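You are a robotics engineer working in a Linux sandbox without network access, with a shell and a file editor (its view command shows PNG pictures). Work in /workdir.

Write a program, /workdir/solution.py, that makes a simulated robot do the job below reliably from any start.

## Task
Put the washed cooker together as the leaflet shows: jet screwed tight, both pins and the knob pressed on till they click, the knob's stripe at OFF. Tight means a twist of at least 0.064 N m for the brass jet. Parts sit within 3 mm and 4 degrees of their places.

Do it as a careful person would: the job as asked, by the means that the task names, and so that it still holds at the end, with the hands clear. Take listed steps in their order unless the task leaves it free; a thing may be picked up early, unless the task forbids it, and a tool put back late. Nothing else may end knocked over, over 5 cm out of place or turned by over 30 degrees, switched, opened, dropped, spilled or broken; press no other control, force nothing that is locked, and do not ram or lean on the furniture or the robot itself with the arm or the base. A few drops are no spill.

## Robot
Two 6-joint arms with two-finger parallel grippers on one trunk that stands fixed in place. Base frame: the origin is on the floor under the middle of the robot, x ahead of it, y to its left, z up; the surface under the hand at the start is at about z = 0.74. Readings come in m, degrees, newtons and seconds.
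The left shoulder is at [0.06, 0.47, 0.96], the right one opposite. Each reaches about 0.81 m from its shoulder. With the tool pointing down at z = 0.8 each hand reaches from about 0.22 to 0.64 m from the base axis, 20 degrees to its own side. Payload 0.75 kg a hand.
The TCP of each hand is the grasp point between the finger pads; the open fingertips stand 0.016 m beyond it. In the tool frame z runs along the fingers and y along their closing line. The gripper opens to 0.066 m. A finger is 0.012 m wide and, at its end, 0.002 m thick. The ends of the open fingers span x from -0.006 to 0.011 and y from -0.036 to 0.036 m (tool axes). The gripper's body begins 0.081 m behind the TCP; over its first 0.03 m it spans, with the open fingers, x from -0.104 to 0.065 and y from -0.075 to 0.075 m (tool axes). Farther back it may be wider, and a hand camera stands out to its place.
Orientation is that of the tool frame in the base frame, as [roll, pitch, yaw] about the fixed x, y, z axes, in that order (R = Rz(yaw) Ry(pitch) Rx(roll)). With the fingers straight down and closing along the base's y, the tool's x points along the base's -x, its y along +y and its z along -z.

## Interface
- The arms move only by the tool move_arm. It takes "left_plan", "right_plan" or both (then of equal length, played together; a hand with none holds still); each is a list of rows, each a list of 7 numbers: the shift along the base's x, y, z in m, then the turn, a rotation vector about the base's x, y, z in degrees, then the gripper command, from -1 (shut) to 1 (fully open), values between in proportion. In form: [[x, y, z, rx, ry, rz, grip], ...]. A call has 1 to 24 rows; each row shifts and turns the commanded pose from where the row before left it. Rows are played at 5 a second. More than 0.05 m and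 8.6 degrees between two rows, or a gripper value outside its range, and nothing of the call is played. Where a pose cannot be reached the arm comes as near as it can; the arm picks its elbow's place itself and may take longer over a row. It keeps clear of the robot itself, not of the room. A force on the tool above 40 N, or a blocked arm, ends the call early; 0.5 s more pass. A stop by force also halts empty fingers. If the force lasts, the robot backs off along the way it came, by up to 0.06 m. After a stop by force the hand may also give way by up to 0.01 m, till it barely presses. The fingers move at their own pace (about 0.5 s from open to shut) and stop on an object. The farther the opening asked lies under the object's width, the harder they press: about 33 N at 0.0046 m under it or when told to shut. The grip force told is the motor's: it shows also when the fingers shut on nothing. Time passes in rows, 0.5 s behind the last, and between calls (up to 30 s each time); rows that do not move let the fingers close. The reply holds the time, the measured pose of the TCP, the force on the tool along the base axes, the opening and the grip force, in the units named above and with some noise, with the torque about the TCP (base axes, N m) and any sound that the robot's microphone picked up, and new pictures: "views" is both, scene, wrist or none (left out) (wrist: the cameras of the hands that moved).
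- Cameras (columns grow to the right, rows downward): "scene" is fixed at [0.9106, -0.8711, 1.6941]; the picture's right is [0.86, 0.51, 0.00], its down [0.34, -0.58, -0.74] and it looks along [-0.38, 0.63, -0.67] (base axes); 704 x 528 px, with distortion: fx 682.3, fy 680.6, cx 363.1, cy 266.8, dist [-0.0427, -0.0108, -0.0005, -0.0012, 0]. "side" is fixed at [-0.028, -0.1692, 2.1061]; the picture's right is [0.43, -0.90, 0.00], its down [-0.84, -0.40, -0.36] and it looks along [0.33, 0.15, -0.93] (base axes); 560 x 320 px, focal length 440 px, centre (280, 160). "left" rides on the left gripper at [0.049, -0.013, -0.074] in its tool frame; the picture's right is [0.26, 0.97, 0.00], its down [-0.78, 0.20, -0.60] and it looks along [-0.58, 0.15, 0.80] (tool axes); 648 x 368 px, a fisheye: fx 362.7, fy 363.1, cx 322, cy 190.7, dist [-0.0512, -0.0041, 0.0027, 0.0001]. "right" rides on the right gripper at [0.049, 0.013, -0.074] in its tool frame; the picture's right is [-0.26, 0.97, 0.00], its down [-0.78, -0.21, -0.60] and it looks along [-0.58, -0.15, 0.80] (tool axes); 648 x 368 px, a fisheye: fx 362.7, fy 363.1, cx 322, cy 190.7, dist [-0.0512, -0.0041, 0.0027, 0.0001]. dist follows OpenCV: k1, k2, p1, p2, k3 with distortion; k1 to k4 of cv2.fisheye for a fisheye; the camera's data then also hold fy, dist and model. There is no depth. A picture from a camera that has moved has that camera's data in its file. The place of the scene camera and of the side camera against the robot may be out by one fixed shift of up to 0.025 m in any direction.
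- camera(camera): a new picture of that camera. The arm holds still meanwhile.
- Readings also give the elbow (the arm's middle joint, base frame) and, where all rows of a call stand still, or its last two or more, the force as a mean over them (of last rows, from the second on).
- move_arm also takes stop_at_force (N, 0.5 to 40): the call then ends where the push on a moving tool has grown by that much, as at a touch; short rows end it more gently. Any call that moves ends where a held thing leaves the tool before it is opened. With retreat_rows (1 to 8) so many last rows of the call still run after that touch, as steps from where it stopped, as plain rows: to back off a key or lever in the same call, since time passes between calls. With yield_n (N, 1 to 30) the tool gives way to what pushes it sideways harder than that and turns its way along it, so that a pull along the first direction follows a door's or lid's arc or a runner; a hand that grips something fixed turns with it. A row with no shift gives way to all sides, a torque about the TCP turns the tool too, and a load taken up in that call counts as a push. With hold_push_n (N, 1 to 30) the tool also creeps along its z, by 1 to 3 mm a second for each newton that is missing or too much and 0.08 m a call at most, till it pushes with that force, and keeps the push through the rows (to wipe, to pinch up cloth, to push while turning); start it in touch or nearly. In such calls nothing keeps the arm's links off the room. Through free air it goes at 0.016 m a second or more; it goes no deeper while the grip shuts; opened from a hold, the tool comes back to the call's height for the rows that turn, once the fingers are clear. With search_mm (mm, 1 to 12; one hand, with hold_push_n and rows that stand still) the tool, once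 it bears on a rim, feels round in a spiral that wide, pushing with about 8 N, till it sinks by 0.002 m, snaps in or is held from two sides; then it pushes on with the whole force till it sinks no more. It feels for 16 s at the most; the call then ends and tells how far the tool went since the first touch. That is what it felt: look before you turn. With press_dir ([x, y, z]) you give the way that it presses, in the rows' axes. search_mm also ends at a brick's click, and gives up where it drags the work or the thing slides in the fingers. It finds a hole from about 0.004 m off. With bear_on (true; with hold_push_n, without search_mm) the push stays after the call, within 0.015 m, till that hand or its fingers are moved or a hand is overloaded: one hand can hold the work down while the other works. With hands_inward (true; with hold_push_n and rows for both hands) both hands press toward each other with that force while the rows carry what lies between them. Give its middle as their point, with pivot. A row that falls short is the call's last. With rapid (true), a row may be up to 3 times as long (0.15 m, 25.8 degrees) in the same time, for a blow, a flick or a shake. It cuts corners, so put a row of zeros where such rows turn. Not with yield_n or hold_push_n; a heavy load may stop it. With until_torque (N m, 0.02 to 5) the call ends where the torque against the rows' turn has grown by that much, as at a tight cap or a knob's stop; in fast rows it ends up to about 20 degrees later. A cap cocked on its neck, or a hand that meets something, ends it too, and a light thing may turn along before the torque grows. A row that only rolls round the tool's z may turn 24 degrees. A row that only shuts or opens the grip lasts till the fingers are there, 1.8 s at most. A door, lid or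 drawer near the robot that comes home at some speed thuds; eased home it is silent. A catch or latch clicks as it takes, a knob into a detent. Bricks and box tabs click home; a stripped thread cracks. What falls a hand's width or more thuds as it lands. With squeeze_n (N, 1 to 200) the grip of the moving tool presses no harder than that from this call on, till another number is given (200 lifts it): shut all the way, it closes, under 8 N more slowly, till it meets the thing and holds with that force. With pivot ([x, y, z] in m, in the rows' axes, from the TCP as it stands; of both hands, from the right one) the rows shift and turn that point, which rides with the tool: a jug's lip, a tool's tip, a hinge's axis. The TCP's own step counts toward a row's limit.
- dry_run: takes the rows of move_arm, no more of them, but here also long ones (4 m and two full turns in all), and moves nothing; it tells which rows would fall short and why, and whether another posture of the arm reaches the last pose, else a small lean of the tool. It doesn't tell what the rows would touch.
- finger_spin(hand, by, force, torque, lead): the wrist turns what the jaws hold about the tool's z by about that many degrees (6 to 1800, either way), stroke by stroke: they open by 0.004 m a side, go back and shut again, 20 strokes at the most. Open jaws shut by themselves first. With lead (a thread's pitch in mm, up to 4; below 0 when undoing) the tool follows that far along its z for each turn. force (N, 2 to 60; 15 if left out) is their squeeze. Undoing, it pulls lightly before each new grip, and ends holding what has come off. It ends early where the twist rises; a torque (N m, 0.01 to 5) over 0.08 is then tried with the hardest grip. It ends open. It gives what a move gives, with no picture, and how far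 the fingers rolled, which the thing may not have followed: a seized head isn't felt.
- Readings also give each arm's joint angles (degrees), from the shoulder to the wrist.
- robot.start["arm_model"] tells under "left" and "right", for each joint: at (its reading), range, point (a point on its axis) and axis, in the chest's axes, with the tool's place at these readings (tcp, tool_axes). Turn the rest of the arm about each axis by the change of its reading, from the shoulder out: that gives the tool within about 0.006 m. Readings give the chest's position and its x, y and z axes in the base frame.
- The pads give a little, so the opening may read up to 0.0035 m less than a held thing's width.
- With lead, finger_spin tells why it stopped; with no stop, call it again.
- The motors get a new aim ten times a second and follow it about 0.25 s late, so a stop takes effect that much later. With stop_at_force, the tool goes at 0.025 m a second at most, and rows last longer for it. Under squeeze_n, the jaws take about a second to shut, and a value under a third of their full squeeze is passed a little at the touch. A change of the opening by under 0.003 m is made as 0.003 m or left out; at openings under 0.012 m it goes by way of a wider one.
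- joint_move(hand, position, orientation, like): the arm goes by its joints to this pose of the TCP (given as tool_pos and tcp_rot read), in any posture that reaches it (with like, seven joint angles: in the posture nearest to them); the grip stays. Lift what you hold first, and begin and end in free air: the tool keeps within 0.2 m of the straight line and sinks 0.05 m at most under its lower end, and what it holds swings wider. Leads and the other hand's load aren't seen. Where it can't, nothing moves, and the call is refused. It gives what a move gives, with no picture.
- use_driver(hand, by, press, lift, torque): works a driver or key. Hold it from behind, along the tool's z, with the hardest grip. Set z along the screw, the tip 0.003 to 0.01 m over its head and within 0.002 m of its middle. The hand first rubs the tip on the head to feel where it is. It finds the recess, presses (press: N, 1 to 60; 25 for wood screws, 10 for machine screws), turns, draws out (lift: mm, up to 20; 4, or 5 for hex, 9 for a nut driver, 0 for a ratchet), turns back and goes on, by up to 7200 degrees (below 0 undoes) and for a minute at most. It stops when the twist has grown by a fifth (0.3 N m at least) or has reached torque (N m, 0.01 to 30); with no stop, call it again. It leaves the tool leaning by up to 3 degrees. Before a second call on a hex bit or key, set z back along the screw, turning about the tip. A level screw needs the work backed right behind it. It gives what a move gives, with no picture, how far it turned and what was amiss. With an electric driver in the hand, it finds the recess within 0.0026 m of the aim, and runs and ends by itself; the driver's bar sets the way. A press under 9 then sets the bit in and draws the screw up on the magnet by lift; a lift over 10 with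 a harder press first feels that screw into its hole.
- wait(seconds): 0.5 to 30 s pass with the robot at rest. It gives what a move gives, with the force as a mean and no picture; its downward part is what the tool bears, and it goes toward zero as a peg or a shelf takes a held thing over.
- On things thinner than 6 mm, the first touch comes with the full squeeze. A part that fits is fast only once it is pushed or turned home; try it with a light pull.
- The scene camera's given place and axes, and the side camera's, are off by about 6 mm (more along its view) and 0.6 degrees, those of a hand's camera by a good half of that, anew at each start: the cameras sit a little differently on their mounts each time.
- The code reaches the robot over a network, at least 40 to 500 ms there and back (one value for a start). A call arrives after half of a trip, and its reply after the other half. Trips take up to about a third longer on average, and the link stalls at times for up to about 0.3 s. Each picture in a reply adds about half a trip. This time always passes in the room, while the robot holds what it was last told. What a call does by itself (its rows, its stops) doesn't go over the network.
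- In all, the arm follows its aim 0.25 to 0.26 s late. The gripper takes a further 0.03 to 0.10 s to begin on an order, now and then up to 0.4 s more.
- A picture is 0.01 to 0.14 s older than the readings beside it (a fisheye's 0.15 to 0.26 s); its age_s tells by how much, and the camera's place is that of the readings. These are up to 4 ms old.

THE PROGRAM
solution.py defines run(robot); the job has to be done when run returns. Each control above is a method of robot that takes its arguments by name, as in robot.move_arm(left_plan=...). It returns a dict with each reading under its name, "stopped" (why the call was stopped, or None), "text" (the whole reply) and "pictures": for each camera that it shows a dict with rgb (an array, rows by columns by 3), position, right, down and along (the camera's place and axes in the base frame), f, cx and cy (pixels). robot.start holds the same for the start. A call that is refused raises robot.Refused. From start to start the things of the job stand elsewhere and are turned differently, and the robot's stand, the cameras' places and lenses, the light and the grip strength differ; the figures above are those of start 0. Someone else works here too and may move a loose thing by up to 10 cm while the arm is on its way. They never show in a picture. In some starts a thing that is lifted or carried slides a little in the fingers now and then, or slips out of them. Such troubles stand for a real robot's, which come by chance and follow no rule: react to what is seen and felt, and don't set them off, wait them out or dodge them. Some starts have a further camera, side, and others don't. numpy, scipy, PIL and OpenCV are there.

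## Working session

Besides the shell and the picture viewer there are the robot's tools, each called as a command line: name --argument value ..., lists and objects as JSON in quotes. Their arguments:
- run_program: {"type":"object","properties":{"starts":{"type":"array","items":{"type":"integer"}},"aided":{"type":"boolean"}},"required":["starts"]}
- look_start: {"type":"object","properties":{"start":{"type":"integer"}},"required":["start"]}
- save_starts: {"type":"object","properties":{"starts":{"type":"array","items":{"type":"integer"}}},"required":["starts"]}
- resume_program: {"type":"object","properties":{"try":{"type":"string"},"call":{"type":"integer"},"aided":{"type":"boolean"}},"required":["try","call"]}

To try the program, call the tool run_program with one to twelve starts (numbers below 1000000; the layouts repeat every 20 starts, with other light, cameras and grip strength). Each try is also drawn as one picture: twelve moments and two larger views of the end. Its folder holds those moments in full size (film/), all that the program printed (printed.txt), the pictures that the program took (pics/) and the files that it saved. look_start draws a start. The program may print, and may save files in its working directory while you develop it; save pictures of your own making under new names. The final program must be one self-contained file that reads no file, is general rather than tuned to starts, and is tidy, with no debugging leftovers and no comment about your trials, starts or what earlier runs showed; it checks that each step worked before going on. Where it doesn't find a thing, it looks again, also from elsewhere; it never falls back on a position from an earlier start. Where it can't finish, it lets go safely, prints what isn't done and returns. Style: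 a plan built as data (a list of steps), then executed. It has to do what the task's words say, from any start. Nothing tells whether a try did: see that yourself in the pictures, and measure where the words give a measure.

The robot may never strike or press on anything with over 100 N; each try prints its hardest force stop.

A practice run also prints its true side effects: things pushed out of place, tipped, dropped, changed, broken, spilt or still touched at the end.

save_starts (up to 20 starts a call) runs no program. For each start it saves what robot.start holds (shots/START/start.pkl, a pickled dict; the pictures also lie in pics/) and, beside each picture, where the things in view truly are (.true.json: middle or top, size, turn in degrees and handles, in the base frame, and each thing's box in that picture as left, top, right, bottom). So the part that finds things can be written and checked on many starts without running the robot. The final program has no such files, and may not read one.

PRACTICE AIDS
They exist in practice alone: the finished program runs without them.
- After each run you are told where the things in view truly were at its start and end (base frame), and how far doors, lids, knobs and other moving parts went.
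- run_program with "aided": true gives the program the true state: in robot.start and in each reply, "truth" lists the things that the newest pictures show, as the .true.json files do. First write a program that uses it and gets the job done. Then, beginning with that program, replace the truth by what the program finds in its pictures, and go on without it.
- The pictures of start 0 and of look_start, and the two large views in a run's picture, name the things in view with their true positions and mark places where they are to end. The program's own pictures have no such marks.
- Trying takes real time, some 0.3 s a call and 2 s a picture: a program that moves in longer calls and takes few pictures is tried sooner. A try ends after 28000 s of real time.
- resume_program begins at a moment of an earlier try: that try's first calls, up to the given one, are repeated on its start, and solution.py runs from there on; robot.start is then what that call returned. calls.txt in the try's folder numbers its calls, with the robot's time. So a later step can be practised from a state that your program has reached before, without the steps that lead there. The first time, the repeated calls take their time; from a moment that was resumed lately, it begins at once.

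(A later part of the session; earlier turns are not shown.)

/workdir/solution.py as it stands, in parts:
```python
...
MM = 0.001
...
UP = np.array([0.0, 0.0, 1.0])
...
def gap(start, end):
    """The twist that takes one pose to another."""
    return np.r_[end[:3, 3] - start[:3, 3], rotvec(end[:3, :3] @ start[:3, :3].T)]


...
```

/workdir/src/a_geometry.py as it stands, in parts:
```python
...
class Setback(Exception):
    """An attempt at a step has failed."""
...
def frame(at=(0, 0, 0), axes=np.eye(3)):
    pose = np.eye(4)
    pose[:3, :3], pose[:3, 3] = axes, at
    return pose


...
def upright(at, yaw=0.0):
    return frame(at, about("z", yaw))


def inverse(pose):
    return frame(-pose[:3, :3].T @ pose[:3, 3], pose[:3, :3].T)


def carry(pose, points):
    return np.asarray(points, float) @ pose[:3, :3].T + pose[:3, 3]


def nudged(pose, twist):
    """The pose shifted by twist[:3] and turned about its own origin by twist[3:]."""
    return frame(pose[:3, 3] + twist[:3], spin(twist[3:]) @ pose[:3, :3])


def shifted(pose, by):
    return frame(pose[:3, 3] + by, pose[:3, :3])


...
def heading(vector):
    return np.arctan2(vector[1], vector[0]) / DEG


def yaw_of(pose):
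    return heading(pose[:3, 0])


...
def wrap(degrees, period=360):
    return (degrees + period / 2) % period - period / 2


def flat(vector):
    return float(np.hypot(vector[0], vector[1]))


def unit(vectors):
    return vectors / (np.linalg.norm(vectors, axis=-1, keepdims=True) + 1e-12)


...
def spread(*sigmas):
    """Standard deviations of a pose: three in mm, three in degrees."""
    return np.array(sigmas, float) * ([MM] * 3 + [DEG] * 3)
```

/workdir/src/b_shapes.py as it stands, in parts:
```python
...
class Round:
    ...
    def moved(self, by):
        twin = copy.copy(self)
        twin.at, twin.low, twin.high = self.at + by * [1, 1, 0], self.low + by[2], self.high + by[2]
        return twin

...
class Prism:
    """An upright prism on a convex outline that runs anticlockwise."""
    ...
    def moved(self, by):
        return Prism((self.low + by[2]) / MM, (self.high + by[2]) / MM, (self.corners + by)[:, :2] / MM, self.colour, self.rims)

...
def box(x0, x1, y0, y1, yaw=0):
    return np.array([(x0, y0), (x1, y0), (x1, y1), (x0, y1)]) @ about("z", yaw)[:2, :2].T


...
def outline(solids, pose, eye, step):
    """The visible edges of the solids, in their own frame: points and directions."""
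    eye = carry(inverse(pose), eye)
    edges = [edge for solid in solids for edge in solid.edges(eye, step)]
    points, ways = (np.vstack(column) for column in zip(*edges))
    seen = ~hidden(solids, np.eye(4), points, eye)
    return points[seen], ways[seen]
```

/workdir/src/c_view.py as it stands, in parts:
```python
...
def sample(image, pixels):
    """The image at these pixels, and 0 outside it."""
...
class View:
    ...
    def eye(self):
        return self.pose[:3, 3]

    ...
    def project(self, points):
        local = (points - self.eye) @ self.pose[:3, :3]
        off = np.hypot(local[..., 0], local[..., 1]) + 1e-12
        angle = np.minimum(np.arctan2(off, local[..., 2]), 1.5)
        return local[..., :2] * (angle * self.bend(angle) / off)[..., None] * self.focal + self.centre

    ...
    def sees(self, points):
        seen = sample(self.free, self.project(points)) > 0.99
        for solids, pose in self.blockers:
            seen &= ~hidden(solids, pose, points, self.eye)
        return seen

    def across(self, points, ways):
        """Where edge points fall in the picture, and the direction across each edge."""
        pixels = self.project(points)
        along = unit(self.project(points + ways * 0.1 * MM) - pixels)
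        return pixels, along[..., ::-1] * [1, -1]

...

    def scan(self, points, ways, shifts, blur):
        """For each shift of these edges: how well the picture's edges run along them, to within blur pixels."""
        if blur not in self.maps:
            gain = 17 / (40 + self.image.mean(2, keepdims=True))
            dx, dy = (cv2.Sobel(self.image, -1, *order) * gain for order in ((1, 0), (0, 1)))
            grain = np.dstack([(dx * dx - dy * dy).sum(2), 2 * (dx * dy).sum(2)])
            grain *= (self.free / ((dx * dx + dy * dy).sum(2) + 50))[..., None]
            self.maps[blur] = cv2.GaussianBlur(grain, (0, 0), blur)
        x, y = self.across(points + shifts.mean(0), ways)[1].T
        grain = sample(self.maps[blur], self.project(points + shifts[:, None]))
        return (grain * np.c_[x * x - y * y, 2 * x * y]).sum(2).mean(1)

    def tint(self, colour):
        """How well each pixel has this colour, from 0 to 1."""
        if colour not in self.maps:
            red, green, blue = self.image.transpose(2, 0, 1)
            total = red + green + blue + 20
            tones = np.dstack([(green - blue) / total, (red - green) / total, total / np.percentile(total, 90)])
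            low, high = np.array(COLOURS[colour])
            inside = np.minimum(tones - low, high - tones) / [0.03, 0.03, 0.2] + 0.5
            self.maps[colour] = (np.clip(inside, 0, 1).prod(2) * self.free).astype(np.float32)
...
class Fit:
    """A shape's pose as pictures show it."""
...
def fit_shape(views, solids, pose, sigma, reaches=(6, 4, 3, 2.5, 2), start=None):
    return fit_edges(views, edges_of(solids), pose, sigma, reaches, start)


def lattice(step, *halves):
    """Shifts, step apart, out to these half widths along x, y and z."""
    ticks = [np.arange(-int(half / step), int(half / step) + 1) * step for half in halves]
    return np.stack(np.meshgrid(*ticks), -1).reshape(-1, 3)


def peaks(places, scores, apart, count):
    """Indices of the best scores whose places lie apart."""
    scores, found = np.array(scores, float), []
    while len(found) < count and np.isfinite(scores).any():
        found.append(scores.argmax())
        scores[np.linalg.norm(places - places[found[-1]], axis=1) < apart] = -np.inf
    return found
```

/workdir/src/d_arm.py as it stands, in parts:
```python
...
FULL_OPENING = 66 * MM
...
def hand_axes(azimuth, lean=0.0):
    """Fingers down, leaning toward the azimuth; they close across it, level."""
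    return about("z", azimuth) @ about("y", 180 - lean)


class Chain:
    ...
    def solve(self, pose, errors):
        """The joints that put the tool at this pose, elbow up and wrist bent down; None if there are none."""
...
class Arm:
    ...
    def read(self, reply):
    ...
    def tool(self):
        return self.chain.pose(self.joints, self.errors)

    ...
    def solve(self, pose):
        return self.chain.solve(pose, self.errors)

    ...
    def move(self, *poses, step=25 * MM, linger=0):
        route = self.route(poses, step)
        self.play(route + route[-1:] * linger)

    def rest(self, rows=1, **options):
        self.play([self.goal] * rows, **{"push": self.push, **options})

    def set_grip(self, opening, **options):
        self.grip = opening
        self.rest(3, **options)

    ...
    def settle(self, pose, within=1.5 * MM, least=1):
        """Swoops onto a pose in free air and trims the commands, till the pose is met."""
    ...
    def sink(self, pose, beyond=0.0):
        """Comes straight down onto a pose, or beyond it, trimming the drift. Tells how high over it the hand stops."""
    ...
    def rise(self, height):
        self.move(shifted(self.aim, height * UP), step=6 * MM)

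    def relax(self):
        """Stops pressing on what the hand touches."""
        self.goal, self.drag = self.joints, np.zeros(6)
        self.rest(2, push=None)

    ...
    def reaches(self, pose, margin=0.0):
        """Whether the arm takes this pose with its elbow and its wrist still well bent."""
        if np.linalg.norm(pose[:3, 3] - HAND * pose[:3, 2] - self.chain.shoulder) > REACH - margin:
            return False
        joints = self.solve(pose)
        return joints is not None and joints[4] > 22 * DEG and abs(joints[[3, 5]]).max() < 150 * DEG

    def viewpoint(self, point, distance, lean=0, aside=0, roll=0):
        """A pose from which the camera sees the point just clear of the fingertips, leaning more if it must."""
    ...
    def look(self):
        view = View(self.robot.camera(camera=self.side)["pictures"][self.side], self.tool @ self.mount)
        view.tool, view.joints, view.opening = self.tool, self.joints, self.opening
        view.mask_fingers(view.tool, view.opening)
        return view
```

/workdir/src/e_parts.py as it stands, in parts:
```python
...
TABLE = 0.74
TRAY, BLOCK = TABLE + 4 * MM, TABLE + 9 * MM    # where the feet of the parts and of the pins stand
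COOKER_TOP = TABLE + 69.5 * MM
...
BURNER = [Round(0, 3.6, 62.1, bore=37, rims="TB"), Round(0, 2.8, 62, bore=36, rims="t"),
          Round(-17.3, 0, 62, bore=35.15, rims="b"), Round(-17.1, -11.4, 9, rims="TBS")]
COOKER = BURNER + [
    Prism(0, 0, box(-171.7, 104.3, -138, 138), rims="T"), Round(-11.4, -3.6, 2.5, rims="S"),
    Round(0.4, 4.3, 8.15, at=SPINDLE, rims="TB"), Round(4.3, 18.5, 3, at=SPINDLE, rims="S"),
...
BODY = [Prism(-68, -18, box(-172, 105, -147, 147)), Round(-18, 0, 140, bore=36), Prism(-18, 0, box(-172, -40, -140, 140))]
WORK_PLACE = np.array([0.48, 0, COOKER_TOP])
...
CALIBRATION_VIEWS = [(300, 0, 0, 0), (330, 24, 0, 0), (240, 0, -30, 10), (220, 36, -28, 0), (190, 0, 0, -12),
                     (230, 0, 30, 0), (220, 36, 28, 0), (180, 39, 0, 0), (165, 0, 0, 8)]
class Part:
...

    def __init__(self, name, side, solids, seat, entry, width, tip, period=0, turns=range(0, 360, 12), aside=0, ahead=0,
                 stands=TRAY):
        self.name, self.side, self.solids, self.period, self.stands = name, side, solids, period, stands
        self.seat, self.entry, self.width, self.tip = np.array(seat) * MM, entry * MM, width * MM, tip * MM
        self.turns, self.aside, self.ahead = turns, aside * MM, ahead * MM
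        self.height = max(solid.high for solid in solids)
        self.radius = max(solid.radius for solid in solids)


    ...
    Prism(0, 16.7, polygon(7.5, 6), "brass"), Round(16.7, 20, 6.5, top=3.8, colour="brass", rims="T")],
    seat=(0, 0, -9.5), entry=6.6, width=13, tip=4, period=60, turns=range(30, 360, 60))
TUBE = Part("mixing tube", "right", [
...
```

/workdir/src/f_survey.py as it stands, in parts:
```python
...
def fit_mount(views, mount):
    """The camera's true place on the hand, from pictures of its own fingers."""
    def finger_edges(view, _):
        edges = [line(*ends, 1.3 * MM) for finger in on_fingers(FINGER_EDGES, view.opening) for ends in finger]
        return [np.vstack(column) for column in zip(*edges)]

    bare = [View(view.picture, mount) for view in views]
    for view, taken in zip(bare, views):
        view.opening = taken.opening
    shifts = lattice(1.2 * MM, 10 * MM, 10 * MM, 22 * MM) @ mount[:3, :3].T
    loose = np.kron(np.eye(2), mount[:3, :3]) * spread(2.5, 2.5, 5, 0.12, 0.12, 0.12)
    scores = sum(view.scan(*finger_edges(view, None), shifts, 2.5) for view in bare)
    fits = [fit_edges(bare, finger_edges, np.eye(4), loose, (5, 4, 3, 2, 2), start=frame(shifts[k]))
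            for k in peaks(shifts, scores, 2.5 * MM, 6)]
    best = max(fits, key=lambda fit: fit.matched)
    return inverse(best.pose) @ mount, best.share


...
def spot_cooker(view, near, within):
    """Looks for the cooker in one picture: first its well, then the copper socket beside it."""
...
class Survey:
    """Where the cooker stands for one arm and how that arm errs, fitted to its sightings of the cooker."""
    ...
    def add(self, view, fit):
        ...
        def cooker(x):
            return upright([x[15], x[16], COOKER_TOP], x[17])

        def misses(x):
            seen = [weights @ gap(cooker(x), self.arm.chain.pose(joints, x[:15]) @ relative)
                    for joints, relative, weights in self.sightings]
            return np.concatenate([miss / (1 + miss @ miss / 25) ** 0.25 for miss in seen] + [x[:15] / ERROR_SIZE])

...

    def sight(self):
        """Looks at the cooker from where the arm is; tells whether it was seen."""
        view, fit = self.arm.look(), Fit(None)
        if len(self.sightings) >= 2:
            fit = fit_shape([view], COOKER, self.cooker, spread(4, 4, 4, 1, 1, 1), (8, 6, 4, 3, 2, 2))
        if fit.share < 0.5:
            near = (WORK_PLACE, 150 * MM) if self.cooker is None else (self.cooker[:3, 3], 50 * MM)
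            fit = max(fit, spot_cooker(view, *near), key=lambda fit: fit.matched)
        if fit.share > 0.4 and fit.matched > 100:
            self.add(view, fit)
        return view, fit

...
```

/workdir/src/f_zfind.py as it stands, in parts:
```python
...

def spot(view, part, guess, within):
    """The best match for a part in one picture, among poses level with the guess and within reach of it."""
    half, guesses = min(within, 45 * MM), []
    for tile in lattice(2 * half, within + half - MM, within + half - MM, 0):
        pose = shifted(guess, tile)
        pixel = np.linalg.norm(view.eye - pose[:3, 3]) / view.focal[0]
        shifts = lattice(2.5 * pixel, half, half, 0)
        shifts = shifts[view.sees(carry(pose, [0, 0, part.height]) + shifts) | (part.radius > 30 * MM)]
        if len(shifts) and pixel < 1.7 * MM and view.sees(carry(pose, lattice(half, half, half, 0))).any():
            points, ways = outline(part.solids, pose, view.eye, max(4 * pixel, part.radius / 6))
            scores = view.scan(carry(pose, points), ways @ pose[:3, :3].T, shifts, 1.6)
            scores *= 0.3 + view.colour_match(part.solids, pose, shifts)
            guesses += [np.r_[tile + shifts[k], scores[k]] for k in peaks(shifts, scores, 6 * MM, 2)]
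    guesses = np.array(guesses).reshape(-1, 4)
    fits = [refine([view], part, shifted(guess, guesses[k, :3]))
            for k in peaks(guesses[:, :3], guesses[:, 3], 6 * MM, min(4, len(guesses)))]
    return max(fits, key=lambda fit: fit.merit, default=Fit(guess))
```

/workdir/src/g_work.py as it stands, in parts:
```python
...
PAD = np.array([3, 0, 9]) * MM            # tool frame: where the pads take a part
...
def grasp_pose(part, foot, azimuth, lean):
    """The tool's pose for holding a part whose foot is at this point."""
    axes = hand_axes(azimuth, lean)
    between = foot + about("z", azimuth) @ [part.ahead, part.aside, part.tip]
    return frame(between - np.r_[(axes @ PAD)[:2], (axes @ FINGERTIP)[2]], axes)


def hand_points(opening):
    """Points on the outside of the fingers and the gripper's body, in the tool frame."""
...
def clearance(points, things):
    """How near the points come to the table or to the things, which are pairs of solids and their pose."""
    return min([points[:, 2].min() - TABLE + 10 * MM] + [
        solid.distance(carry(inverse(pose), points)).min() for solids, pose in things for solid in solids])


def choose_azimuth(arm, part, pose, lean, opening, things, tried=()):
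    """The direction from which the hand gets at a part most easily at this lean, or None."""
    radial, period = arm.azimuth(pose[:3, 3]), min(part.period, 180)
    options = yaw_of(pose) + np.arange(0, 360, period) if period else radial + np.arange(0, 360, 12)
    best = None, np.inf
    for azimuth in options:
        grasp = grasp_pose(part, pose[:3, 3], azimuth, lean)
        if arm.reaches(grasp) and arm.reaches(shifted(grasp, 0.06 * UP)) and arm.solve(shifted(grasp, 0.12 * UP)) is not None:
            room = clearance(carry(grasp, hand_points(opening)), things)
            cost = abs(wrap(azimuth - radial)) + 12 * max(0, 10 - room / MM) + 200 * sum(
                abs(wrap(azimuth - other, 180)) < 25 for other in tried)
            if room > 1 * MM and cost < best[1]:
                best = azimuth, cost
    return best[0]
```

```bash
cd /workdir && python3 - <<'E'
import re
def sub(fn,a,b,cnt=1):
    s=open(fn).read(); assert a in s,(fn,a); open(fn,'w').write(s.replace(a,b,cnt))
# view: grain map shared by scan and clutter
sub('src/c_view.py','''    def scan(self, points, ways, shifts, blur):
        """For each shift of these edges: how well the picture's edges run along them, to within blur pixels."""
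        if blur not in self.maps:
''','''    def grain(self, blur):
        """The direction and strength of the picture's edges, spread over blur pixels."""
        if blur not in self.maps:
''')
sub('src/c_view.py','''            self.maps[blur] = cv2.GaussianBlur(grain, (0, 0), blur)
        x, y = self.across(points + shifts.mean(0), ways)[1].T
        grain = sample(self.maps[blur], self.project(points + shifts[:, None]))
        return (grain * np.c_[x * x - y * y, 2 * x * y]).sum(2).mean(1)
''','''            self.maps[blur] = cv2.GaussianBlur(grain, (0, 0), blur)
        return self.maps[blur]

    def scan(self, points, ways, shifts, blur):
        """For each shift of these edges: how well the picture's edges run along them, to within blur pixels."""
        x, y = self.across(points + shifts.mean(0), ways)[1].T
        grain = sample(self.grain(blur), self.project(points + shifts[:, None]))
        return (grain * np.c_[x * x - y * y, 2 * x * y]).sum(2).mean(1)

    def clutter(self, points):
        """How much of the picture at these points is edges, from 0 to 1."""
        return (np.linalg.norm(sample(self.grain(1.6), self.project(points)), axis=1) * self.sees(points)).mean()
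''')
sub('src/f_zfind.py','''def spot(view, part, guess, within):
    """The best match for a part in one picture, among poses level with the guess and within reach of it."""''',
'''def spot(view, part, guess, within, vacant):
    """The best match for a part in one picture, among vacant places level with the guess and within reach of it."""''')
sub('src/f_zfind.py','''        shifts = shifts[view.sees(carry(pose, [0, 0, part.height]) + shifts) | (part.radius > 30 * MM)]
''','''        shown = view.sees(carry(pose, [0, 0, part.height]) + shifts) | (part.radius > 30 * MM)
        shifts = shifts[shown & vacant(part, pose[:3, 3] + shifts)]
''')
sub('src/e_parts.py','''turns=range(0, 360, 12), aside=0, ahead=0,
                 stands=TRAY):''','''turns=range(0, 360, 12), aside=0, ahead=0,
                 stands=TRAY, swing=0):''')
sub('src/e_parts.py','''        self.turns, self.aside, self.ahead = turns, aside * MM, ahead * MM
''','''        self.turns, self.aside, self.ahead, self.swing = turns, aside * MM, ahead * MM, swing
        self.opening = min(self.width + 16 * MM, FULL_OPENING)
''')
sub('src/e_parts.py','turns=range(30, 360, 60))','turns=range(30, 360, 60), swing=33)')
s=open('src/f_survey.py').read()
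i=s.index('    def sight(self):')
s=s[:i]+'''    def sight(self, view):
        """Adds what a picture shows of the cooker, if it does."""
        fit = Fit(None)
        if len(self.sightings) >= 2:
            fit = fit_shape([view], COOKER, self.cooker, spread(4, 4, 4, 1, 1, 1), (8, 6, 4, 3, 2, 2))
        if fit.share < 0.5:
            near = (WORK_PLACE, 150 * MM) if self.cooker is None else (self.cooker[:3, 3], 50 * MM)
            fit = max(fit, spot_cooker(view, *near), key=lambda fit: fit.matched)
        if fit.share > 0.4 and fit.matched > 100:
            self.add(view, fit)

    @property
    def sound(self):
        """Whether enough sightings agree with each other."""
        return len(self.sightings) >= 6 and np.sqrt(np.mean(self.misses[:-15] ** 2)) < 1.5
'''
open('src/f_survey.py','w').write(s)
s=open('src/g_work.py').read()
s=s[:s.index('def choose_azimuth')].rstrip()+'\n'
open('src/g_work.py','w').write(s)
E
cat > src/h_scout.py <<'E'


# ---------------------------------------------------------------- a hand that looks

SURVEY_AIMS = [(0.37, 0.26), (0.37, 0.44), (0.58, 0.44), (0.58, 0.24)]
CLOSE_SEARCH = (8, 6, 4, 3, 2, 2)


class Scout(Arm):
    """An arm with its own measure of where things stand. fitted gives the parts on the cooker, in its frame."""

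    def __init__(self, robot, side, fitted):
        super().__init__(robot, side)
        self.sign = 1 if side == "left" else -1
        self.fitted, self.places, self.cooker = fitted, {}, None
        self.part = self.held = None

    def model(self, without=None):
        """The cooker as it is built so far."""
        return COOKER + [solid.moved(at) for part, at in self.fitted.items() if part is not without
                         for solid in part.solids]

    def things(self, without):
        return [(BODY + self.model(without), self.cooker)] + [
            (part.solids, pose) for part, pose in self.places.items() if part is not without]

    def raised(self, pose):
        """The pose at a height where the hand and its load pass over everything, drawn in if the arm needs it."""
        safe = COOKER_TOP + max(solid.high for solid in self.model()) + 22 * MM
        lowest = carry(pose, hand_points(self.grip))[:, 2].min()
        if self.part:
            lowest = min(lowest, (pose @ self.held)[2, 3])
        inward = unit((self.chain.shoulder - pose[:3, 3]) * [1, 1, 0])
        options = (shifted(pose, max(0, safe - lowest) * UP + back * MM * inward) for back in range(0, 80, 4))
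        return next((option for option in options if self.solve(option) is not None), pose)

    def travel(self, pose):
        self.move(self.raised(self.aim), self.raised(pose), pose, linger=1)

    def park(self):
        self.travel(frame([0.33, 0.4 * self.sign, 0.97], hand_axes(-15 * self.sign)))

    def look_at(self, point, distance, lean=0, aside=0, roll=0):
        """A picture of the point, in a list that is empty if the arm cannot get there."""
        pose = self.viewpoint(np.array(point), distance * MM, lean, aside, roll)
        if pose is None:
            return []
        self.travel(pose)
        self.rest()
        return [self.look()]

    def calibrate(self):
        """Finds the camera's place on the hand, then the cooker and the arm's errors."""
        self.travel(self.viewpoint(WORK_PLACE, 0.3))
        views = []
        for opening in (20 * MM, FULL_OPENING):
            self.set_grip(opening)
            views.append(self.look())
        self.mount = fit_mount(views, self.mount)
        for _ in range(3):
            survey = Survey(self)
            for stand in CALIBRATION_VIEWS:
                for view in self.look_at(WORK_PLACE if survey.cooker is None else survey.cooker[:3, 3], *stand):
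                    survey.sight(view)
            if survey.sound:
                self.cooker = survey.cooker
                return
        raise Setback("the cooker is not to be seen")

    def see_cooker(self, view, without=None):
        """Corrects the cooker's place by a picture; tells whether that shows it near where it was."""
        fit = fit_shape([view], self.model(without), self.cooker, spread(4, 4, 0.7, 0.2, 0.2, 1), CLOSE_SEARCH)
        seen = fit.share > 0.4 and fit.matched > 60
        if seen:
            self.cooker = upright([*fit.pose[:2, 3], COOKER_TOP], yaw_of(fit.pose))
        return seen

    def find_cooker(self):
        """Looks for the cooker after it may have been pushed."""
        model, shifts = self.model(), lattice(3 * MM, 110 * MM, 110 * MM, 0)
        for distance, aside in ((240, 0), (300, 25), (300, -25)):
            for view in self.look_at(self.cooker[:3, 3], distance, aside=aside):
                view.blockers = [(self.part.solids, view.tool @ self.held)] if self.part else []
                points, ways = outline(model, self.cooker, view.eye, 8 * MM)
                scores = view.scan(carry(self.cooker, points), ways @ self.cooker[:3, :3].T, shifts, 2.5)
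                starts = [self.cooker] + [shifted(self.cooker, shifts[k]) for k in peaks(shifts, scores, 10 * MM, 3)]
                fit = max((fit_shape([view], model, start, spread(8, 8, 0.7, 0.2, 0.2, 5), (14, 12, 10) + CLOSE_SEARCH)
                           for start in starts), key=lambda fit: fit.matched)
                if fit.share > 0.4 and fit.matched > 100:
                    self.cooker = upright([*fit.pose[:2, 3], COOKER_TOP], yaw_of(fit.pose))
                    return
        raise Setback("the cooker is not to be seen")

    def vacant(self, part, feet):
        """At which of these points a loose part could stand: on the cooker or beside it, and clear of the rest."""
        local, burner = carry(inverse(self.cooker), feet), self.cooker[:3, 3]
        vacant = (TOP.distance(local * [1, 1, 0]) < MM) == (local[:, 2] > -30 * MM)
        vacant &= (feet[:, 0] < burner[0] + 0.17) | (abs(feet[:, 1] - burner[1]) > 0.33)    # the leaflet
        for other, pose in self.places.items():
            if other is not part:
                apart = np.linalg.norm((feet - pose[:3, 3])[:, :2], axis=1)
                vacant &= (apart > other.radius + part.radius - 6 * MM) | (apart < other.radius - part.radius - 30 * MM)
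        return vacant

    def guesses(self, views, part, near, within):
        """Where these pictures may show a part, the likeliest place first."""
        for view in views:
            view.blockers = [(BODY, self.cooker)]
        fits = [spot(view, part, upright(near), within, self.vacant) for view in views]
        fits = [fit for fit in fits if fit.merit > 0.35]
        votes = [sum(other.merit for other in fits if flat(gap(fit.pose, other.pose)) < 15 * MM) + fit.merit / 10
                 for fit in fits]
        return [fits[k].pose for k in peaks(np.array([fit.pose[:3, 3] for fit in fits]), votes, 15 * MM, len(fits))]

    def survey(self, parts, lean=-9):
        """Looks over this hand's side of the table and notes where the parts seem to be; gives the pictures."""
        self.grip = FULL_OPENING
        views = [view for x, y in SURVEY_AIMS for view in self.look_at([x, self.sign * y, TABLE], 360, lean)]
        for part in parts:
            for pose in self.guesses(views, part, [0.5, 0.3 * self.sign, part.stands], 0.35)[:1]:
                self.places[part] = pose
        return views

    def haunts(self, part):
        """Places to look for a part: where it was, what shows round there, then what shows anywhere."""
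        if part in self.places:
            last = self.places.pop(part)
            yield last
            views = self.look_at(last[:3, 3], 300) + self.look_at(last[:3, 3], 270, aside=30)
            for level in (part.stands, COOKER_TOP):
                yield from self.guesses(views, part, [*last[:2, 3], level], 0.14)
        for lean in (-9, 12):
            yield from self.guesses(self.survey([], lean), part, [0.5, 0.3 * self.sign, part.stands], 0.35)
            views = self.look_at(self.cooker[:3, 3], 330, lean)
            yield from self.guesses(views, part, self.cooker[:3, 3], 0.18)

    def find(self, part):
        """Finds a loose part and measures its place from close by; gives that picture."""
        self.grip = FULL_OPENING
        for guess in self.haunts(part):
            for _ in range(2):
                for view in self.look_at(carry(guess, [0, 0, part.height / 2]), 260 if part.radius > 50 * MM else 170):
                    fit = spot(view, part, guess, 30 * MM, self.vacant)
                    if fit.merit > 0.5 and flat(gap(guess, fit.pose)) < 20 * MM:
                        self.places[part] = fit.pose
                        return view
                    guess = fit.pose if fit.merit > 0.5 else None
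                if guess is None:
                    break
        raise Setback(f"the {part.name} is not to be seen")
E
cat > src/i_hand.py <<'E'


# ---------------------------------------------------------------- a hand that carries

class Hand(Scout):
    """Picks parts up and carries them. held is the part's pose in the tool frame, facing the hand's azimuth at its goal."""

    def seat(self, part):
        """A part's pose on the finished cooker."""
        pose = self.cooker @ frame(part.seat)
        return upright(pose[:3, 3], self.azimuth(pose[:3, 3]) - part.turns[0]) if part.swing else pose

    def ways(self, part, pose, lean, things, swing=0):
        """The turns of the hand against a part in this pose that are within reach and clear, with their costs."""
        foot, points, found = pose[:3, 3], hand_points(part.opening), {}
        for turn in part.turns:
            azimuth = yaw_of(pose) + turn
            off = abs(wrap(azimuth - self.azimuth(foot)))
            grasps = [grasp_pose(part, foot, azimuth + more, lean) for more in {-swing, 0, swing}]
            if off < 145 and all(map(self.reaches, grasps)) and self.reaches(shifted(grasps[0], (part.entry + 15 * MM) * UP)):
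                room = min(clearance(carry(grasp, points), things) for grasp in grasps)
                if room > MM:
                    found[turn] = 0.15 * off + 3 * max(0, 8 - room / MM)
        return found

    def plan(self, part, start, goal, doubt=lambda azimuth: 0):
        """The easiest way to take a part from start to goal: its cost, the lean, and the hand's turn at each end."""
        best, things = (np.inf, None, None, None), self.things(part)
        for lean in range(0, 49, 3):
            places = self.ways(part, goal, lean, things, part.swing) if lean < best[0] else {}
            for first, cost in (self.ways(part, start, lean, things) if places else {}).items():
                cost += lean + doubt(yaw_of(start) + first)
                for last, more in places.items():
                    if cost + more < best[0] and (not part.period or (first - last) % part.period == 0):
                        best = cost + more, lean, first, last
        return best

    def doubt(self, view, part, failed):
        """Rates the azimuths for a grasp by the edges (a tray's rim) under low fingertips, and by failed grasps."""
        zone = lattice(2 * MM, 9 * MM, 8 * MM, 0) + [0, part.opening / 2 + 8 * MM, 8 * MM]
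        view.blockers = [(part.solids, self.places[part])]

        def doubt(azimuth):
            between = upright(self.places[part][:3, 3], azimuth) @ frame([part.ahead, part.aside, 0])
            clutter = max(view.clutter(carry(between, zone * [1, side, 1])) for side in (1, -1))
            return 60 * clutter * (part.tip < 10 * MM) + 30 * sum(abs(wrap(azimuth - old, 180)) < 25 for old in failed)
        return doubt

    def pick(self, view, part, lean, turn):
        """Takes a part that the view has just shown, and lifts it."""
        def grasp():
            return grasp_pose(part, self.places[part][:3, 3], yaw_of(self.places[part]) + turn, lean)

        self.grip, above = part.opening, (part.height - part.tip + 6 * MM) * UP
        self.travel(shifted(grasp(), above + 20 * MM * UP))
        self.settle(shifted(grasp(), above), 1 * MM)
        close, view.blockers = self.look(), []
        sigma = spread(3, 3, 2, 0.3, 0.3, 4 if part.period else 0)
        if fit_shape([close], part.solids, self.places[part], sigma).share < 0.4:
            raise Setback(f"the {part.name} has been moved")
        self.places[part] = fit_shape([view, close], part.solids, self.places[part], sigma).pose
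        if self.sink(grasp()) > 3 * MM:
            raise Setback(f"the fingers met something beside the {part.name}")
        self.set_grip(0, squeeze_n=200)
        self.rest(3)
        if not -5 * MM < self.opening - part.width < 2.5 * MM:
            raise Setback(f"the fingers missed the {part.name}")
        # The pads centre the part and turn it square to themselves.
        meant, shown = inverse(grasp()) @ self.places[part], inverse(self.tool) @ self.places[part]
        self.part, self.held = part, nudged(meant, gap(meant, shown) * [1, 0, 1, 0, 1, 0])
        self.relax()
        self.rise(12 * MM)
        self.move(self.raised(self.aim), step=12 * MM, linger=1)
        self.rest()
        self.see_held(self.look())
        del self.places[part]

    def see_held(self, view):
        """Corrects the held part's pose by a picture, as it may have slid or swung between the pads."""
        part, pose, axes = self.part, view.tool @ self.held, view.tool[:3, :3]
        basis = np.kron(np.eye(2), axes)
        basis[:3, 3:] = np.cross(axes.T, pose[:3, 3] - carry(view.tool, PAD)).T
        slim = part.radius < 10 * MM
        fit = fit_shape([view], part.solids, pose, basis * spread(1, 0.5, 1, 0.5, 0.5 if slim else 2, 1))
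        if fit.share < 0.55:
            loose = basis * spread(5, 0.5, 5, 0.5, 8, 2)
            starts = [nudged(pose, loose @ [x, 0, z, 0, swung, 0]) for x in (-1, 0, 1) for z in (-1, 0, 1) for swung in (-1, 0, 1)]
            other = max((fit_shape([view], part.solids, pose, loose, start=start) for start in starts),
                        key=lambda fit: fit.matched)
            fit = other if other.matched > 1.25 * fit.matched else fit
        if fit.share < 0.25:
            raise Setback(f"the {part.name} is not to be seen in the hand")
        self.held = inverse(view.tool) @ fit.pose

    def over(self, foot, turned=0.0):
        """The tool's pose that holds the part upright with its foot at this point."""
        grasp = inverse(self.held)
        return upright(foot, yaw_of(self.cooker) + self.facing + turned - heading(grasp[:3, 1]) + 90) @ grasp

    @property
    def foot(self):
        return (self.tool @ self.held)[:3, 3]

    def bring(self, at, height):
        """Carries the part to a height over a point of the cooker, and measures both anew; gives that point."""
        for _ in range(2):
            self.travel(self.over(carry(self.cooker, at) + height * UP))
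            self.rest()
            view = self.look()
            self.see_held(view)
            view.blockers = [(self.part.solids, view.tool @ self.held)]
            if self.see_cooker(view):
                return carry(self.cooker, at)
            self.find_cooker()
        return carry(self.cooker, at)

    def let_go(self):
        """Opens the fingers and takes them straight up."""
        part = self.part
        self.relax()
        self.places[part] = upright(self.foot, yaw_of(self.tool @ self.held))
        self.part = None
        self.set_grip(part.opening)
        self.rise(part.height - part.tip + 8 * MM)
E
python3 - <<'E'
def sub(fn,a,b,cnt=1):
    s=open(fn).read(); assert a in s,(fn,a); open(fn,'w').write(s.replace(a,b,cnt))
sub('/workdir/src/e_parts.py','''COOKER = BURNER + [
    Prism(0, 0, box(-171.7, 104.3, -138, 138), rims="T"), Round''','''TOP = Prism(0, 0, box(-171.7, 104.3, -138, 138), rims="T")
COOKER = BURNER + [
    TOP, Round''')
sub('/workdir/src/f_survey.py','return inverse(best.pose) @ mount, best.share','return inverse(best.pose) @ mount')
E
grep -n "chi" runs/028*/log.txt | cut -c1-260; grep -n "held\|look" runs/02[4-7]*/log.txt | cut -c1-170
```

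```text
runs/028_start13/log.txt:10:errors [ 0.1 -0.2  0.4  2.4 -1.4  4.7  0.   0.  -0.1] [0.4 0.2 0.3] [0.1 0.  0. ] chi [0.9 0.6 0.6 1.1 0.3 0.9 0.6 0.4]
runs/028_start13/log.txt:21:errors [-0.   0.2  0.3 -2.9  0.8  0.1 -0.  -0.1  0.1] [ 0.3  0.1 -1.4] [-0.1  0.2 -0. ] chi [0.5 1.1 0.6 0.4 0.6 0.6 0.3 0.8 0.3]
runs/028_start17/log.txt:10:errors [ 0.1 -0.2  0.5  1.5 -1.5  0.4  0.  -0.  -0.1] [ 0.5 -0.   0.1] [-0.  -0.3  0. ] chi [0.5 0.3 0.7 0.5 0.6 0.2 0.3 0.4]
runs/028_start17/log.txt:20:errors [-0.  -0.4  0.5 -0.  -1.2 -0.7  0.  -0.1  0.2] [ 0.3 -0.4 -0.3] [-0.1  0.   0. ] chi [0.5 0.5 0.7 0.4 2.1 0.5 0.4 1. ]
runs/028_start18/log.txt:10:errors [-0.  -0.4  0.5 -1.5  0.7 -1.7  0.  -0.1  0.2] [ 0.3  0.4 -1.6] [ 0.   0.1 -0. ] chi [0.4 0.5 0.5 0.6 0.6 0.5 0.6 0.9]
runs/028_start18/log.txt:20:errors [ 0.1  0.1  0.5  0.3 -0.4  0.6  0.  -0.1  0.5] [ 0.6 -0.1 -0.2] [-0.3  0.3 -0. ] chi [0.9 0.8 1.  0.6 0.9 0.6 0.6 0.9]
runs/028_start5/log.txt:10:errors [-0.  -0.2  0.3 -1.5 -0.4  0.6  0.  -0.1  0. ] [ 0.3 -0.2 -0.1] [-0.  -0.2  0. ] chi [1.6 0.8 1.3 0.9 0.5 0.6 0.4 0.5]
runs/028_start5/log.txt:21:errors [-0.  -0.2  0.2 -0.  -0.  -5.   0.  -0.1  0.1] [ 0.2 -0.1 -0.8] [0.  0.1 0.1] chi [0.5 0.5 0.7 0.8 0.5 0.6 0.3 1.3 0.6]
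runs/024_start0/log.txt:7:spark look1 [ 1.1 -0.5  0.4 -0.  -0.   0. ] 0.83
runs/024_start0/log.txt:9:spark look2 [ 1.3 -0.3  0.4 -0.  -0.1  0. ] 0.79
runs/024_start0/log.txt:11:spark look3 [-0.9  0.3  1.1  0.  -0.2  0. ] 0.58
runs/024_start0/log.txt:14:spark held [-0.   0.1 -0.3  0.9  1.5  0. ] 0.47 truth [ 0.3  0.5 -0.2] 1
runs/024_start0/log.txt:15:spark held [-0.3  0.3 -0.   1.3  1.7  0. ] 0.52 truth [-0.5  0.2  0.6] 0
runs/024_start0/log.txt:31:head look1 [ 0.9 -1.5 -0.1  0.1 -0.3 -0. ] 0.79
runs/024_start0/log.txt:33:head look2 [ 0.6 -1.7  0.7 -0.  -0.2  0. ] 0.68
runs/024_start0/log.txt:35:head look3 [-0.5  0.2 -0.1 -0.1  0.2 -0. ] 0.66
runs/024_start0/log.txt:38:head held [ 0.2  0.   0.3  0.3 -0.   0. ] 0.67 truth [-1.9  1.3 -5.1] 4
runs/024_start0/log.txt:39:  call 322 move_arm STOP stopped in row 7 (right hand): the held thing left the tool; the commanded pose is now the measured one
runs/024_start0/log.txt:40:head held [ 0.  -0.5 -0.6 -0.4  0.7 -0. ] 0.11 truth [ -62.6 -194.6 -107.5] 13
runs/024_start0/log.txt:54:crown look1 [-3.5 -0.1  3.5  0.2 -1.   0. ] 0.84
runs/025_start0/log.txt:11:head look1 [ 0.9 -1.4 -0.4  0.1 -0.3 -0. ] 0.77
runs/025_start0/log.txt:13:head look2 [ 0.9 -1.5  0.2  0.1 -0.3  0. ] 0.69
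runs/025_start0/log.txt:15:head look3 [-0.1 -0.4  0.4 -0.1  0.2  0. ] 0.68
runs/025_start0/log.txt:18:head held [ 0.4  0.1  0.5 -0.5 -0.4  0. ] 0.59 truth [-0.6  0.2 -1.1] 1
runs/025_start0/log.txt:19:head held [ 0.2  0.   0.5 -0.3  0.2 -0. ] 0.64 truth [-0.3  0.1  0.7] 1
runs/025_start0/log.txt:34:crown look1 [-1.8 -0.7  3.3  0.2 -1.  -0. ] 0.83
runs/025_start0/log.txt:36:crown look2 [-1.2 -0.8  2.   0.7 -2.1 -0. ] 0.61
runs/025_start0/log.txt:38:crown look3 [-0.  -0.8 -0.4 -0.1  0.8 -0. ] 0.52
runs/025_start0/log.txt:41:crown held [-0.2 -0.8  0.1 -0.4  0.7  0. ] 0.58 truth [ 0.4 -0.1 -1.9] 0
runs/025_start0/log.txt:42:crown held [-0.3 -1.1  0.3 -0.   0.3 -0. ] 0.57 truth [ 0.7 -0.8 -2.2] 3
runs/025_start0/log.txt:55:cap look1 [-1.6 -0.9 -0.6 -0.1 -0.   0. ] 0.79
runs/025_start0/log.txt:57:cap look2 [ 29.9 -52.   -0.7  -0.1  -0.1  -0. ] 0.4
runs/025_start0/log.txt:59:cap look3 [ 0.3  0.  -1.   0.   0.  -0. ] 0.03
runs/025_start0/log.txt:62:cap held [ 0.1 -0.8 -0.  -1.8  0.2 -0. ] 0.12 truth [ -29.3   53.9 -120.8] 0
runs/025_start0/log.txt:63:cap held [-0.2  0.3 -0.3  0.6  1.8  0. ] 0.17 truth [ -70.2 -359.4 -101.6] 0
runs/025_start0/log.txt:75:ring look1 [ 2.  -0.7 -0.4 -0.1 -0.2  0. ] 0.71
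runs/025_start0/log.txt:77:ring look2 [ 1.9 -0.5  0.7 -0.2 -0.5 -0. ] 0.64
runs/025_start0/log.txt:79:ring look3 [ 0.2  0.   0.2 -0.1 -0.  -0. ] 0.63
runs/025_start0/log.txt:82:ring held [-0.4 -0.3 -0.9  0.5  0.6 -0. ] 0.65 truth [-2.3 -1.5 -5.6] 2
runs/025_start0/log.txt:83:ring held [-0.5 -0.1 -0.9  0.7  0.5 -0. ] 0.61 truth [-2.1 -1.6 -3.5] 2
runs/026_start0/log.txt:3:cap look1 [ 0.7 -0.4 -1.  -0.   0.  -0. ] 0.85
runs/026_start0/log.txt:5:cap look2 [ 0.8 -0.5 -0.7  0.5 -0.5 -0. ] 0.71
runs/026_start0/log.txt:7:cap look3 [-0.7 -1.2  1.  -0.1  0.   0. ] 0.64
runs/026_start0/log.txt:10:cap held [-0.7 -1.5  0.8  0.1 -0.1 -0. ] 0.82 truth [-1.5 -1.2 -0.1] 1
runs/026_start0/log.txt:11:cap held [-0.8 -1.4  0.7 -0.  -0.4 -0. ] 0.74 truth [-1.1 -2.3  0.9] 2
runs/026_start0/log.txt:23:collar look1 [ 3.4  1.  -1.4 -0.   0.1 -0. ] 0.7
runs/026_start0/log.txt:25:collar look2 [ 3.4  0.9 -0.7 -0.3 -0.1 -0. ] 0.6
runs/026_start0/log.txt:27:collar look3 [ 0.3 -0.   0.1 -0.3 -0.3  0. ] 0.51
runs/026_start0/log.txt:30:collar held [ 0.5 -0.5  1.3  0.9  2.2  0. ] 0.51 truth [-2.  -0.1  0.7] 1
runs/026_start0/log.txt:31:collar held [ 0.8 -1.2 -4.1 -5.1 -1.8 -0. ] 0.58 truth [ 1.2 -0.3 -5.9] 7
runs/026_start0/log.txt:45:knob look1 [ 2.  -0.3 -0.3 -0.4  0.2 -0.3] 0.71
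runs/026_start0/log.txt:47:knob look2 [ 2.3 -0.4 -0.1 -0.9  0.4 -0.8] 0.69
runs/026_start0/log.txt:49:knob look3 [ 0.1 -0.  -0.2 -0.1 -0.  -0. ] 0.66
runs/026_start0/log.txt:52:knob held [ 0.8 -0.4  0.  -0.2 -0.2 -1.7] 0.7 truth [-0.2 -0.3  0.2] 0
runs/026_start0/log.txt:59:knob look1 [ 0.8 -0.4 -1.  -0.  -0.1  1.2] 0.75
runs/027_start0/log.txt:2:knob look1 [ 0.1 -0.3 -0.9  0.  -0.   0.4] 0.73
runs/027_start0/log.txt:4:knob look2 [ 0.  -0.5 -0.7 -0.3 -0.1 -1. ] 0.68
runs/027_start0/log.txt:6:knob look3 [-0.2 -0.1  0.4 -0.6  0.2 -0. ] 0.6
runs/027_start0/log.txt:9:knob held [-0.3 -0.3  0.2 -0.4  2.9 -0.3] 0.66 truth [-0.1  0.  -0.1] 1
runs/027_start0/log.txt:11:knob held [-0.4 -0.2  0.1 -0.1  3.1 -0.5] 0.66 truth [-0.2  0.4 -0.5] 1
runs/027_start0/log.txt:28:supp look1 [ 1.3  0.7 -1.1  0.1 -0.6  0.1] 0.75
runs/027_start0/log.txt:30:supp look2 [ 1.4  0.6 -0.2  0.1 -0.7  0.1] 0.7
runs/027_start0/log.txt:32:supp look3 [-0.   0.3  1.1  0.2  0.4  0. ] 0.75
runs/027_start0/log.txt:35:supp held [ 0.5 -0.7  1.4 -0.5  0.  -0.6] 0.73 truth [ 0.1 -1.  -1.2] 1
runs/027_start0/log.txt:36:supp held [ 0.5 -0.8  1.3 -0.6 -0.4 -0.7] 0.68 truth [ 0.5 -0.8 -0.8] 1
```

```bash
cd /workdir && wc -l src/*.py && grep -n "^TOP\|return inverse(best" src/*.py && sed -n 28,45p runs/024_start0/log.txt | cut -c1-200; sed -n 1,60p runs/027_start0/log.txt | cut -c1-180 | grep -n "push\|  h \|released\|left" | head -40
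```

```text
   94 src/a_geometry.py
  132 src/b_shapes.py
  228 src/c_view.py
  255 src/d_arm.py
   84 src/e_parts.py
   87 src/f_survey.py
   49 src/f_zfind.py
   28 src/g_work.py
  150 src/h_scout.py
  124 src/i_hand.py
 1231 total
src/e_parts.py:12:TOP = Prism(0, 0, box(-171.7, 104.3, -138, 138), rims="T")
src/f_survey.py:20:    return inverse(best.pose) @ mount
checkpoint spark_in call 304
checkpoint pins call 306
head lean 38
head look1 [ 0.9 -1.5 -0.1  0.1 -0.3 -0. ] 0.79
  [312] hover miss [ 0.8 -0.3  0.6 -0.  -0.2  0.1] F [-5.5 -1.8  4.2] T [-11.  10.   1.] open 65.9 0.0
head look2 [ 0.6 -1.7  0.7 -0.  -0.2  0. ] 0.68
  [314] down miss [ 1.   0.2  1.4  0.3  0.  -0.1] F [-5.4 -2.7  3. ] T [ 4. -6. -1.] open 65.9 0.0
head look3 [-0.5  0.2 -0.1 -0.1  0.2 -0. ] 0.66
  [317] closed miss [ 2.2 -0.3  0.9  0.2 -0.  -0.3] F [-3.5 -3.5  2.6] T [  5. -15.  -3.] open 46.8 32.9
  [320] lifted miss [ 13.5   0.7 -57.2   1.9  -3.7  -0.9] F [ 1.1  1.4 -5.5] T [  9. -12.  -5.] open 46.8 32.4
head held [ 0.2  0.   0.3  0.3 -0.   0. ] 0.67 truth [-1.9  1.3 -5.1] 4
  call 322 move_arm STOP stopped in row 7 (right hand): the held thing left the tool; the commanded pose is now the measured one
head held [ 0.  -0.5 -0.6 -0.4  0.7 -0. ] 0.11 truth [ -62.6 -194.6 -107.5] 13
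cooker refit [ 2.   3.9 -0.1  0.1  0.1  0.4] 30 0.64
checkpoint head call 325
   h 21.0 foot [ 1.7 -0.8 24.2] F [-0.5  0.   3.6] head truth in cooker [ -54.6 -192.8  -67.5] top -24.5 yaw -4.0 tilt 13 0.0
   h 17.0 foot [ 1.9 -1.2 20.5] F [1.4 2.3 3. ] head truth in cooker [ -54.6 -192.8  -67.5] top -24.5 yaw -4.0 tilt 13 0.0
   h 13.0 foot [ 1.8 -1.2 15.9] F [0.5 1.6 2.4] head truth in cooker [ -54.6 -192.8  -67.5] top -24.5 yaw -4.0 tilt 13 0.0
14:   h 13 foot [ 2.7  0.4 14.7] F [-0.4 -0.4  2.8] knob truth in cooker [-129.4  -85.6   23.5] top 48.5 yaw 0.0 tilt 1 10.8
15:   h 10 foot [ 2.6 -0.2 12.5] F [0.3 1.4 2.4] knob truth in cooker [-128.3  -86.5   21.5] top 46.5 yaw -1.0 tilt 1 10.8
16:   h 7 foot [ 2.8 -0.3 12. ] F [-0.1  0.6  7.9] knob truth in cooker [-128.3  -86.5   20.5] top 46.5 yaw -1.0 tilt 1 10.8
17:   h 4 foot [ 2.8 -0.3 12. ] F [-3.3 -2.   9. ] knob truth in cooker [-128.3  -86.5   20.5] top 46.5 yaw -1.0 tilt 1 10.8
18:   h 1 foot [ 2.9 -0.2 11.8] F [-2.1 -0.4 14.5] knob truth in cooker [-128.4  -85.5   20.5] top 45.5 yaw -1.0 tilt 0 10.9
19:  push 3 foot [ 3.  -0.3 11.8] F [-2.9 -1.5 15.8] knob truth in cooker [-128.3  -86.5   20.5] top 46.5 yaw -1.0 tilt 1 [] 10.8
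20:  push 6 foot [ 2.7 -0.4 11.5] F [-3.  -4.6 17.8] knob truth in cooker [-128.3  -86.5   19.5] top 46.5 yaw -2.0 tilt 2 [] 10.9
22:  push 9 foot [ 0.5 -0.1  1.6] F [ 2.4  0.7 11.6] knob truth in cooker [-129.3  -87.6   10.5] top 36.5 yaw -2.0 tilt 2 ['heard: snap'] 11.1
23:released knob truth in cooker [-130.3  -87.6   10.5] top 35.5 yaw -2.0 tilt 0
24:left knob truth in cooker [-130.3  -87.6   10.5] top 35.5 yaw -2.0 tilt 0 [0.495, 0.034, 0.785]
39:   h 20.0 foot [ 0.4  0.3 20.9] F [-0.5  2.4  0. ] supp truth in cooker [ 1.4 -0.6 20.5] top 85.5 yaw -1.0 tilt 1 5.5
40:   h 16.0 foot [ 0.4  0.5 17. ] F [ 1.3 -0.8 -0.1] supp truth in cooker [ 1.4 -0.6 16.5] top 81.5 yaw -1.0 tilt 1 5.5
41:   h 12.0 foot [ 1.6 -0.1 13.9] F [ 1.8 -0.5  0. ] supp truth in cooker [ 1.4 -1.6 14.5] top 77.5 yaw -1.0 tilt 1 5.6
42:   h 8.0 foot [ 1.5 -0.4 11.1] F [ 0.9 -0.6  0.2] supp truth in cooker [ 1.4 -1.6 10.5] top 75.5 yaw -1.0 tilt 1 5.6
43:   h 4.0 foot [ 1.  -0.2  5.8] F [ 0.8 -0.8  0.3] supp truth in cooker [ 0.4 -1.7  5.5] top 70.5 yaw -1.0 tilt 1 5.6
44:   h 0.0 foot [ 0.4 -0.2  1.2] F [ 1.6 -0.1 -0.8] supp truth in cooker [ 0.4 -0.7  0.5] top 65.5 yaw 0.0 tilt 1 5.6
45:   h -2.0 foot [ 1.4 -0.2  0.7] F [-0.7  1.5  0.5] supp truth in cooker [ 0.4 -1.7  1.5] top 63.5 yaw 0.0 tilt 1 5.6
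46:   h -4.0 foot [ 1.8 -0.3  0.3] F [-0.1 -0.3  1.6] supp truth in cooker [ 1.4 -1.6  1.5] top 63.5 yaw -1.0 tilt 0 5.6
47:released supp truth in cooker [ 1.4 -1.6  1.5] top 61.5 yaw -1.0 tilt 0
48:left supp truth in cooker [ 1.4 -1.6  1.5] top 61.5 yaw -1.0 tilt 0 [0.495, 0.034, 0.785]
```

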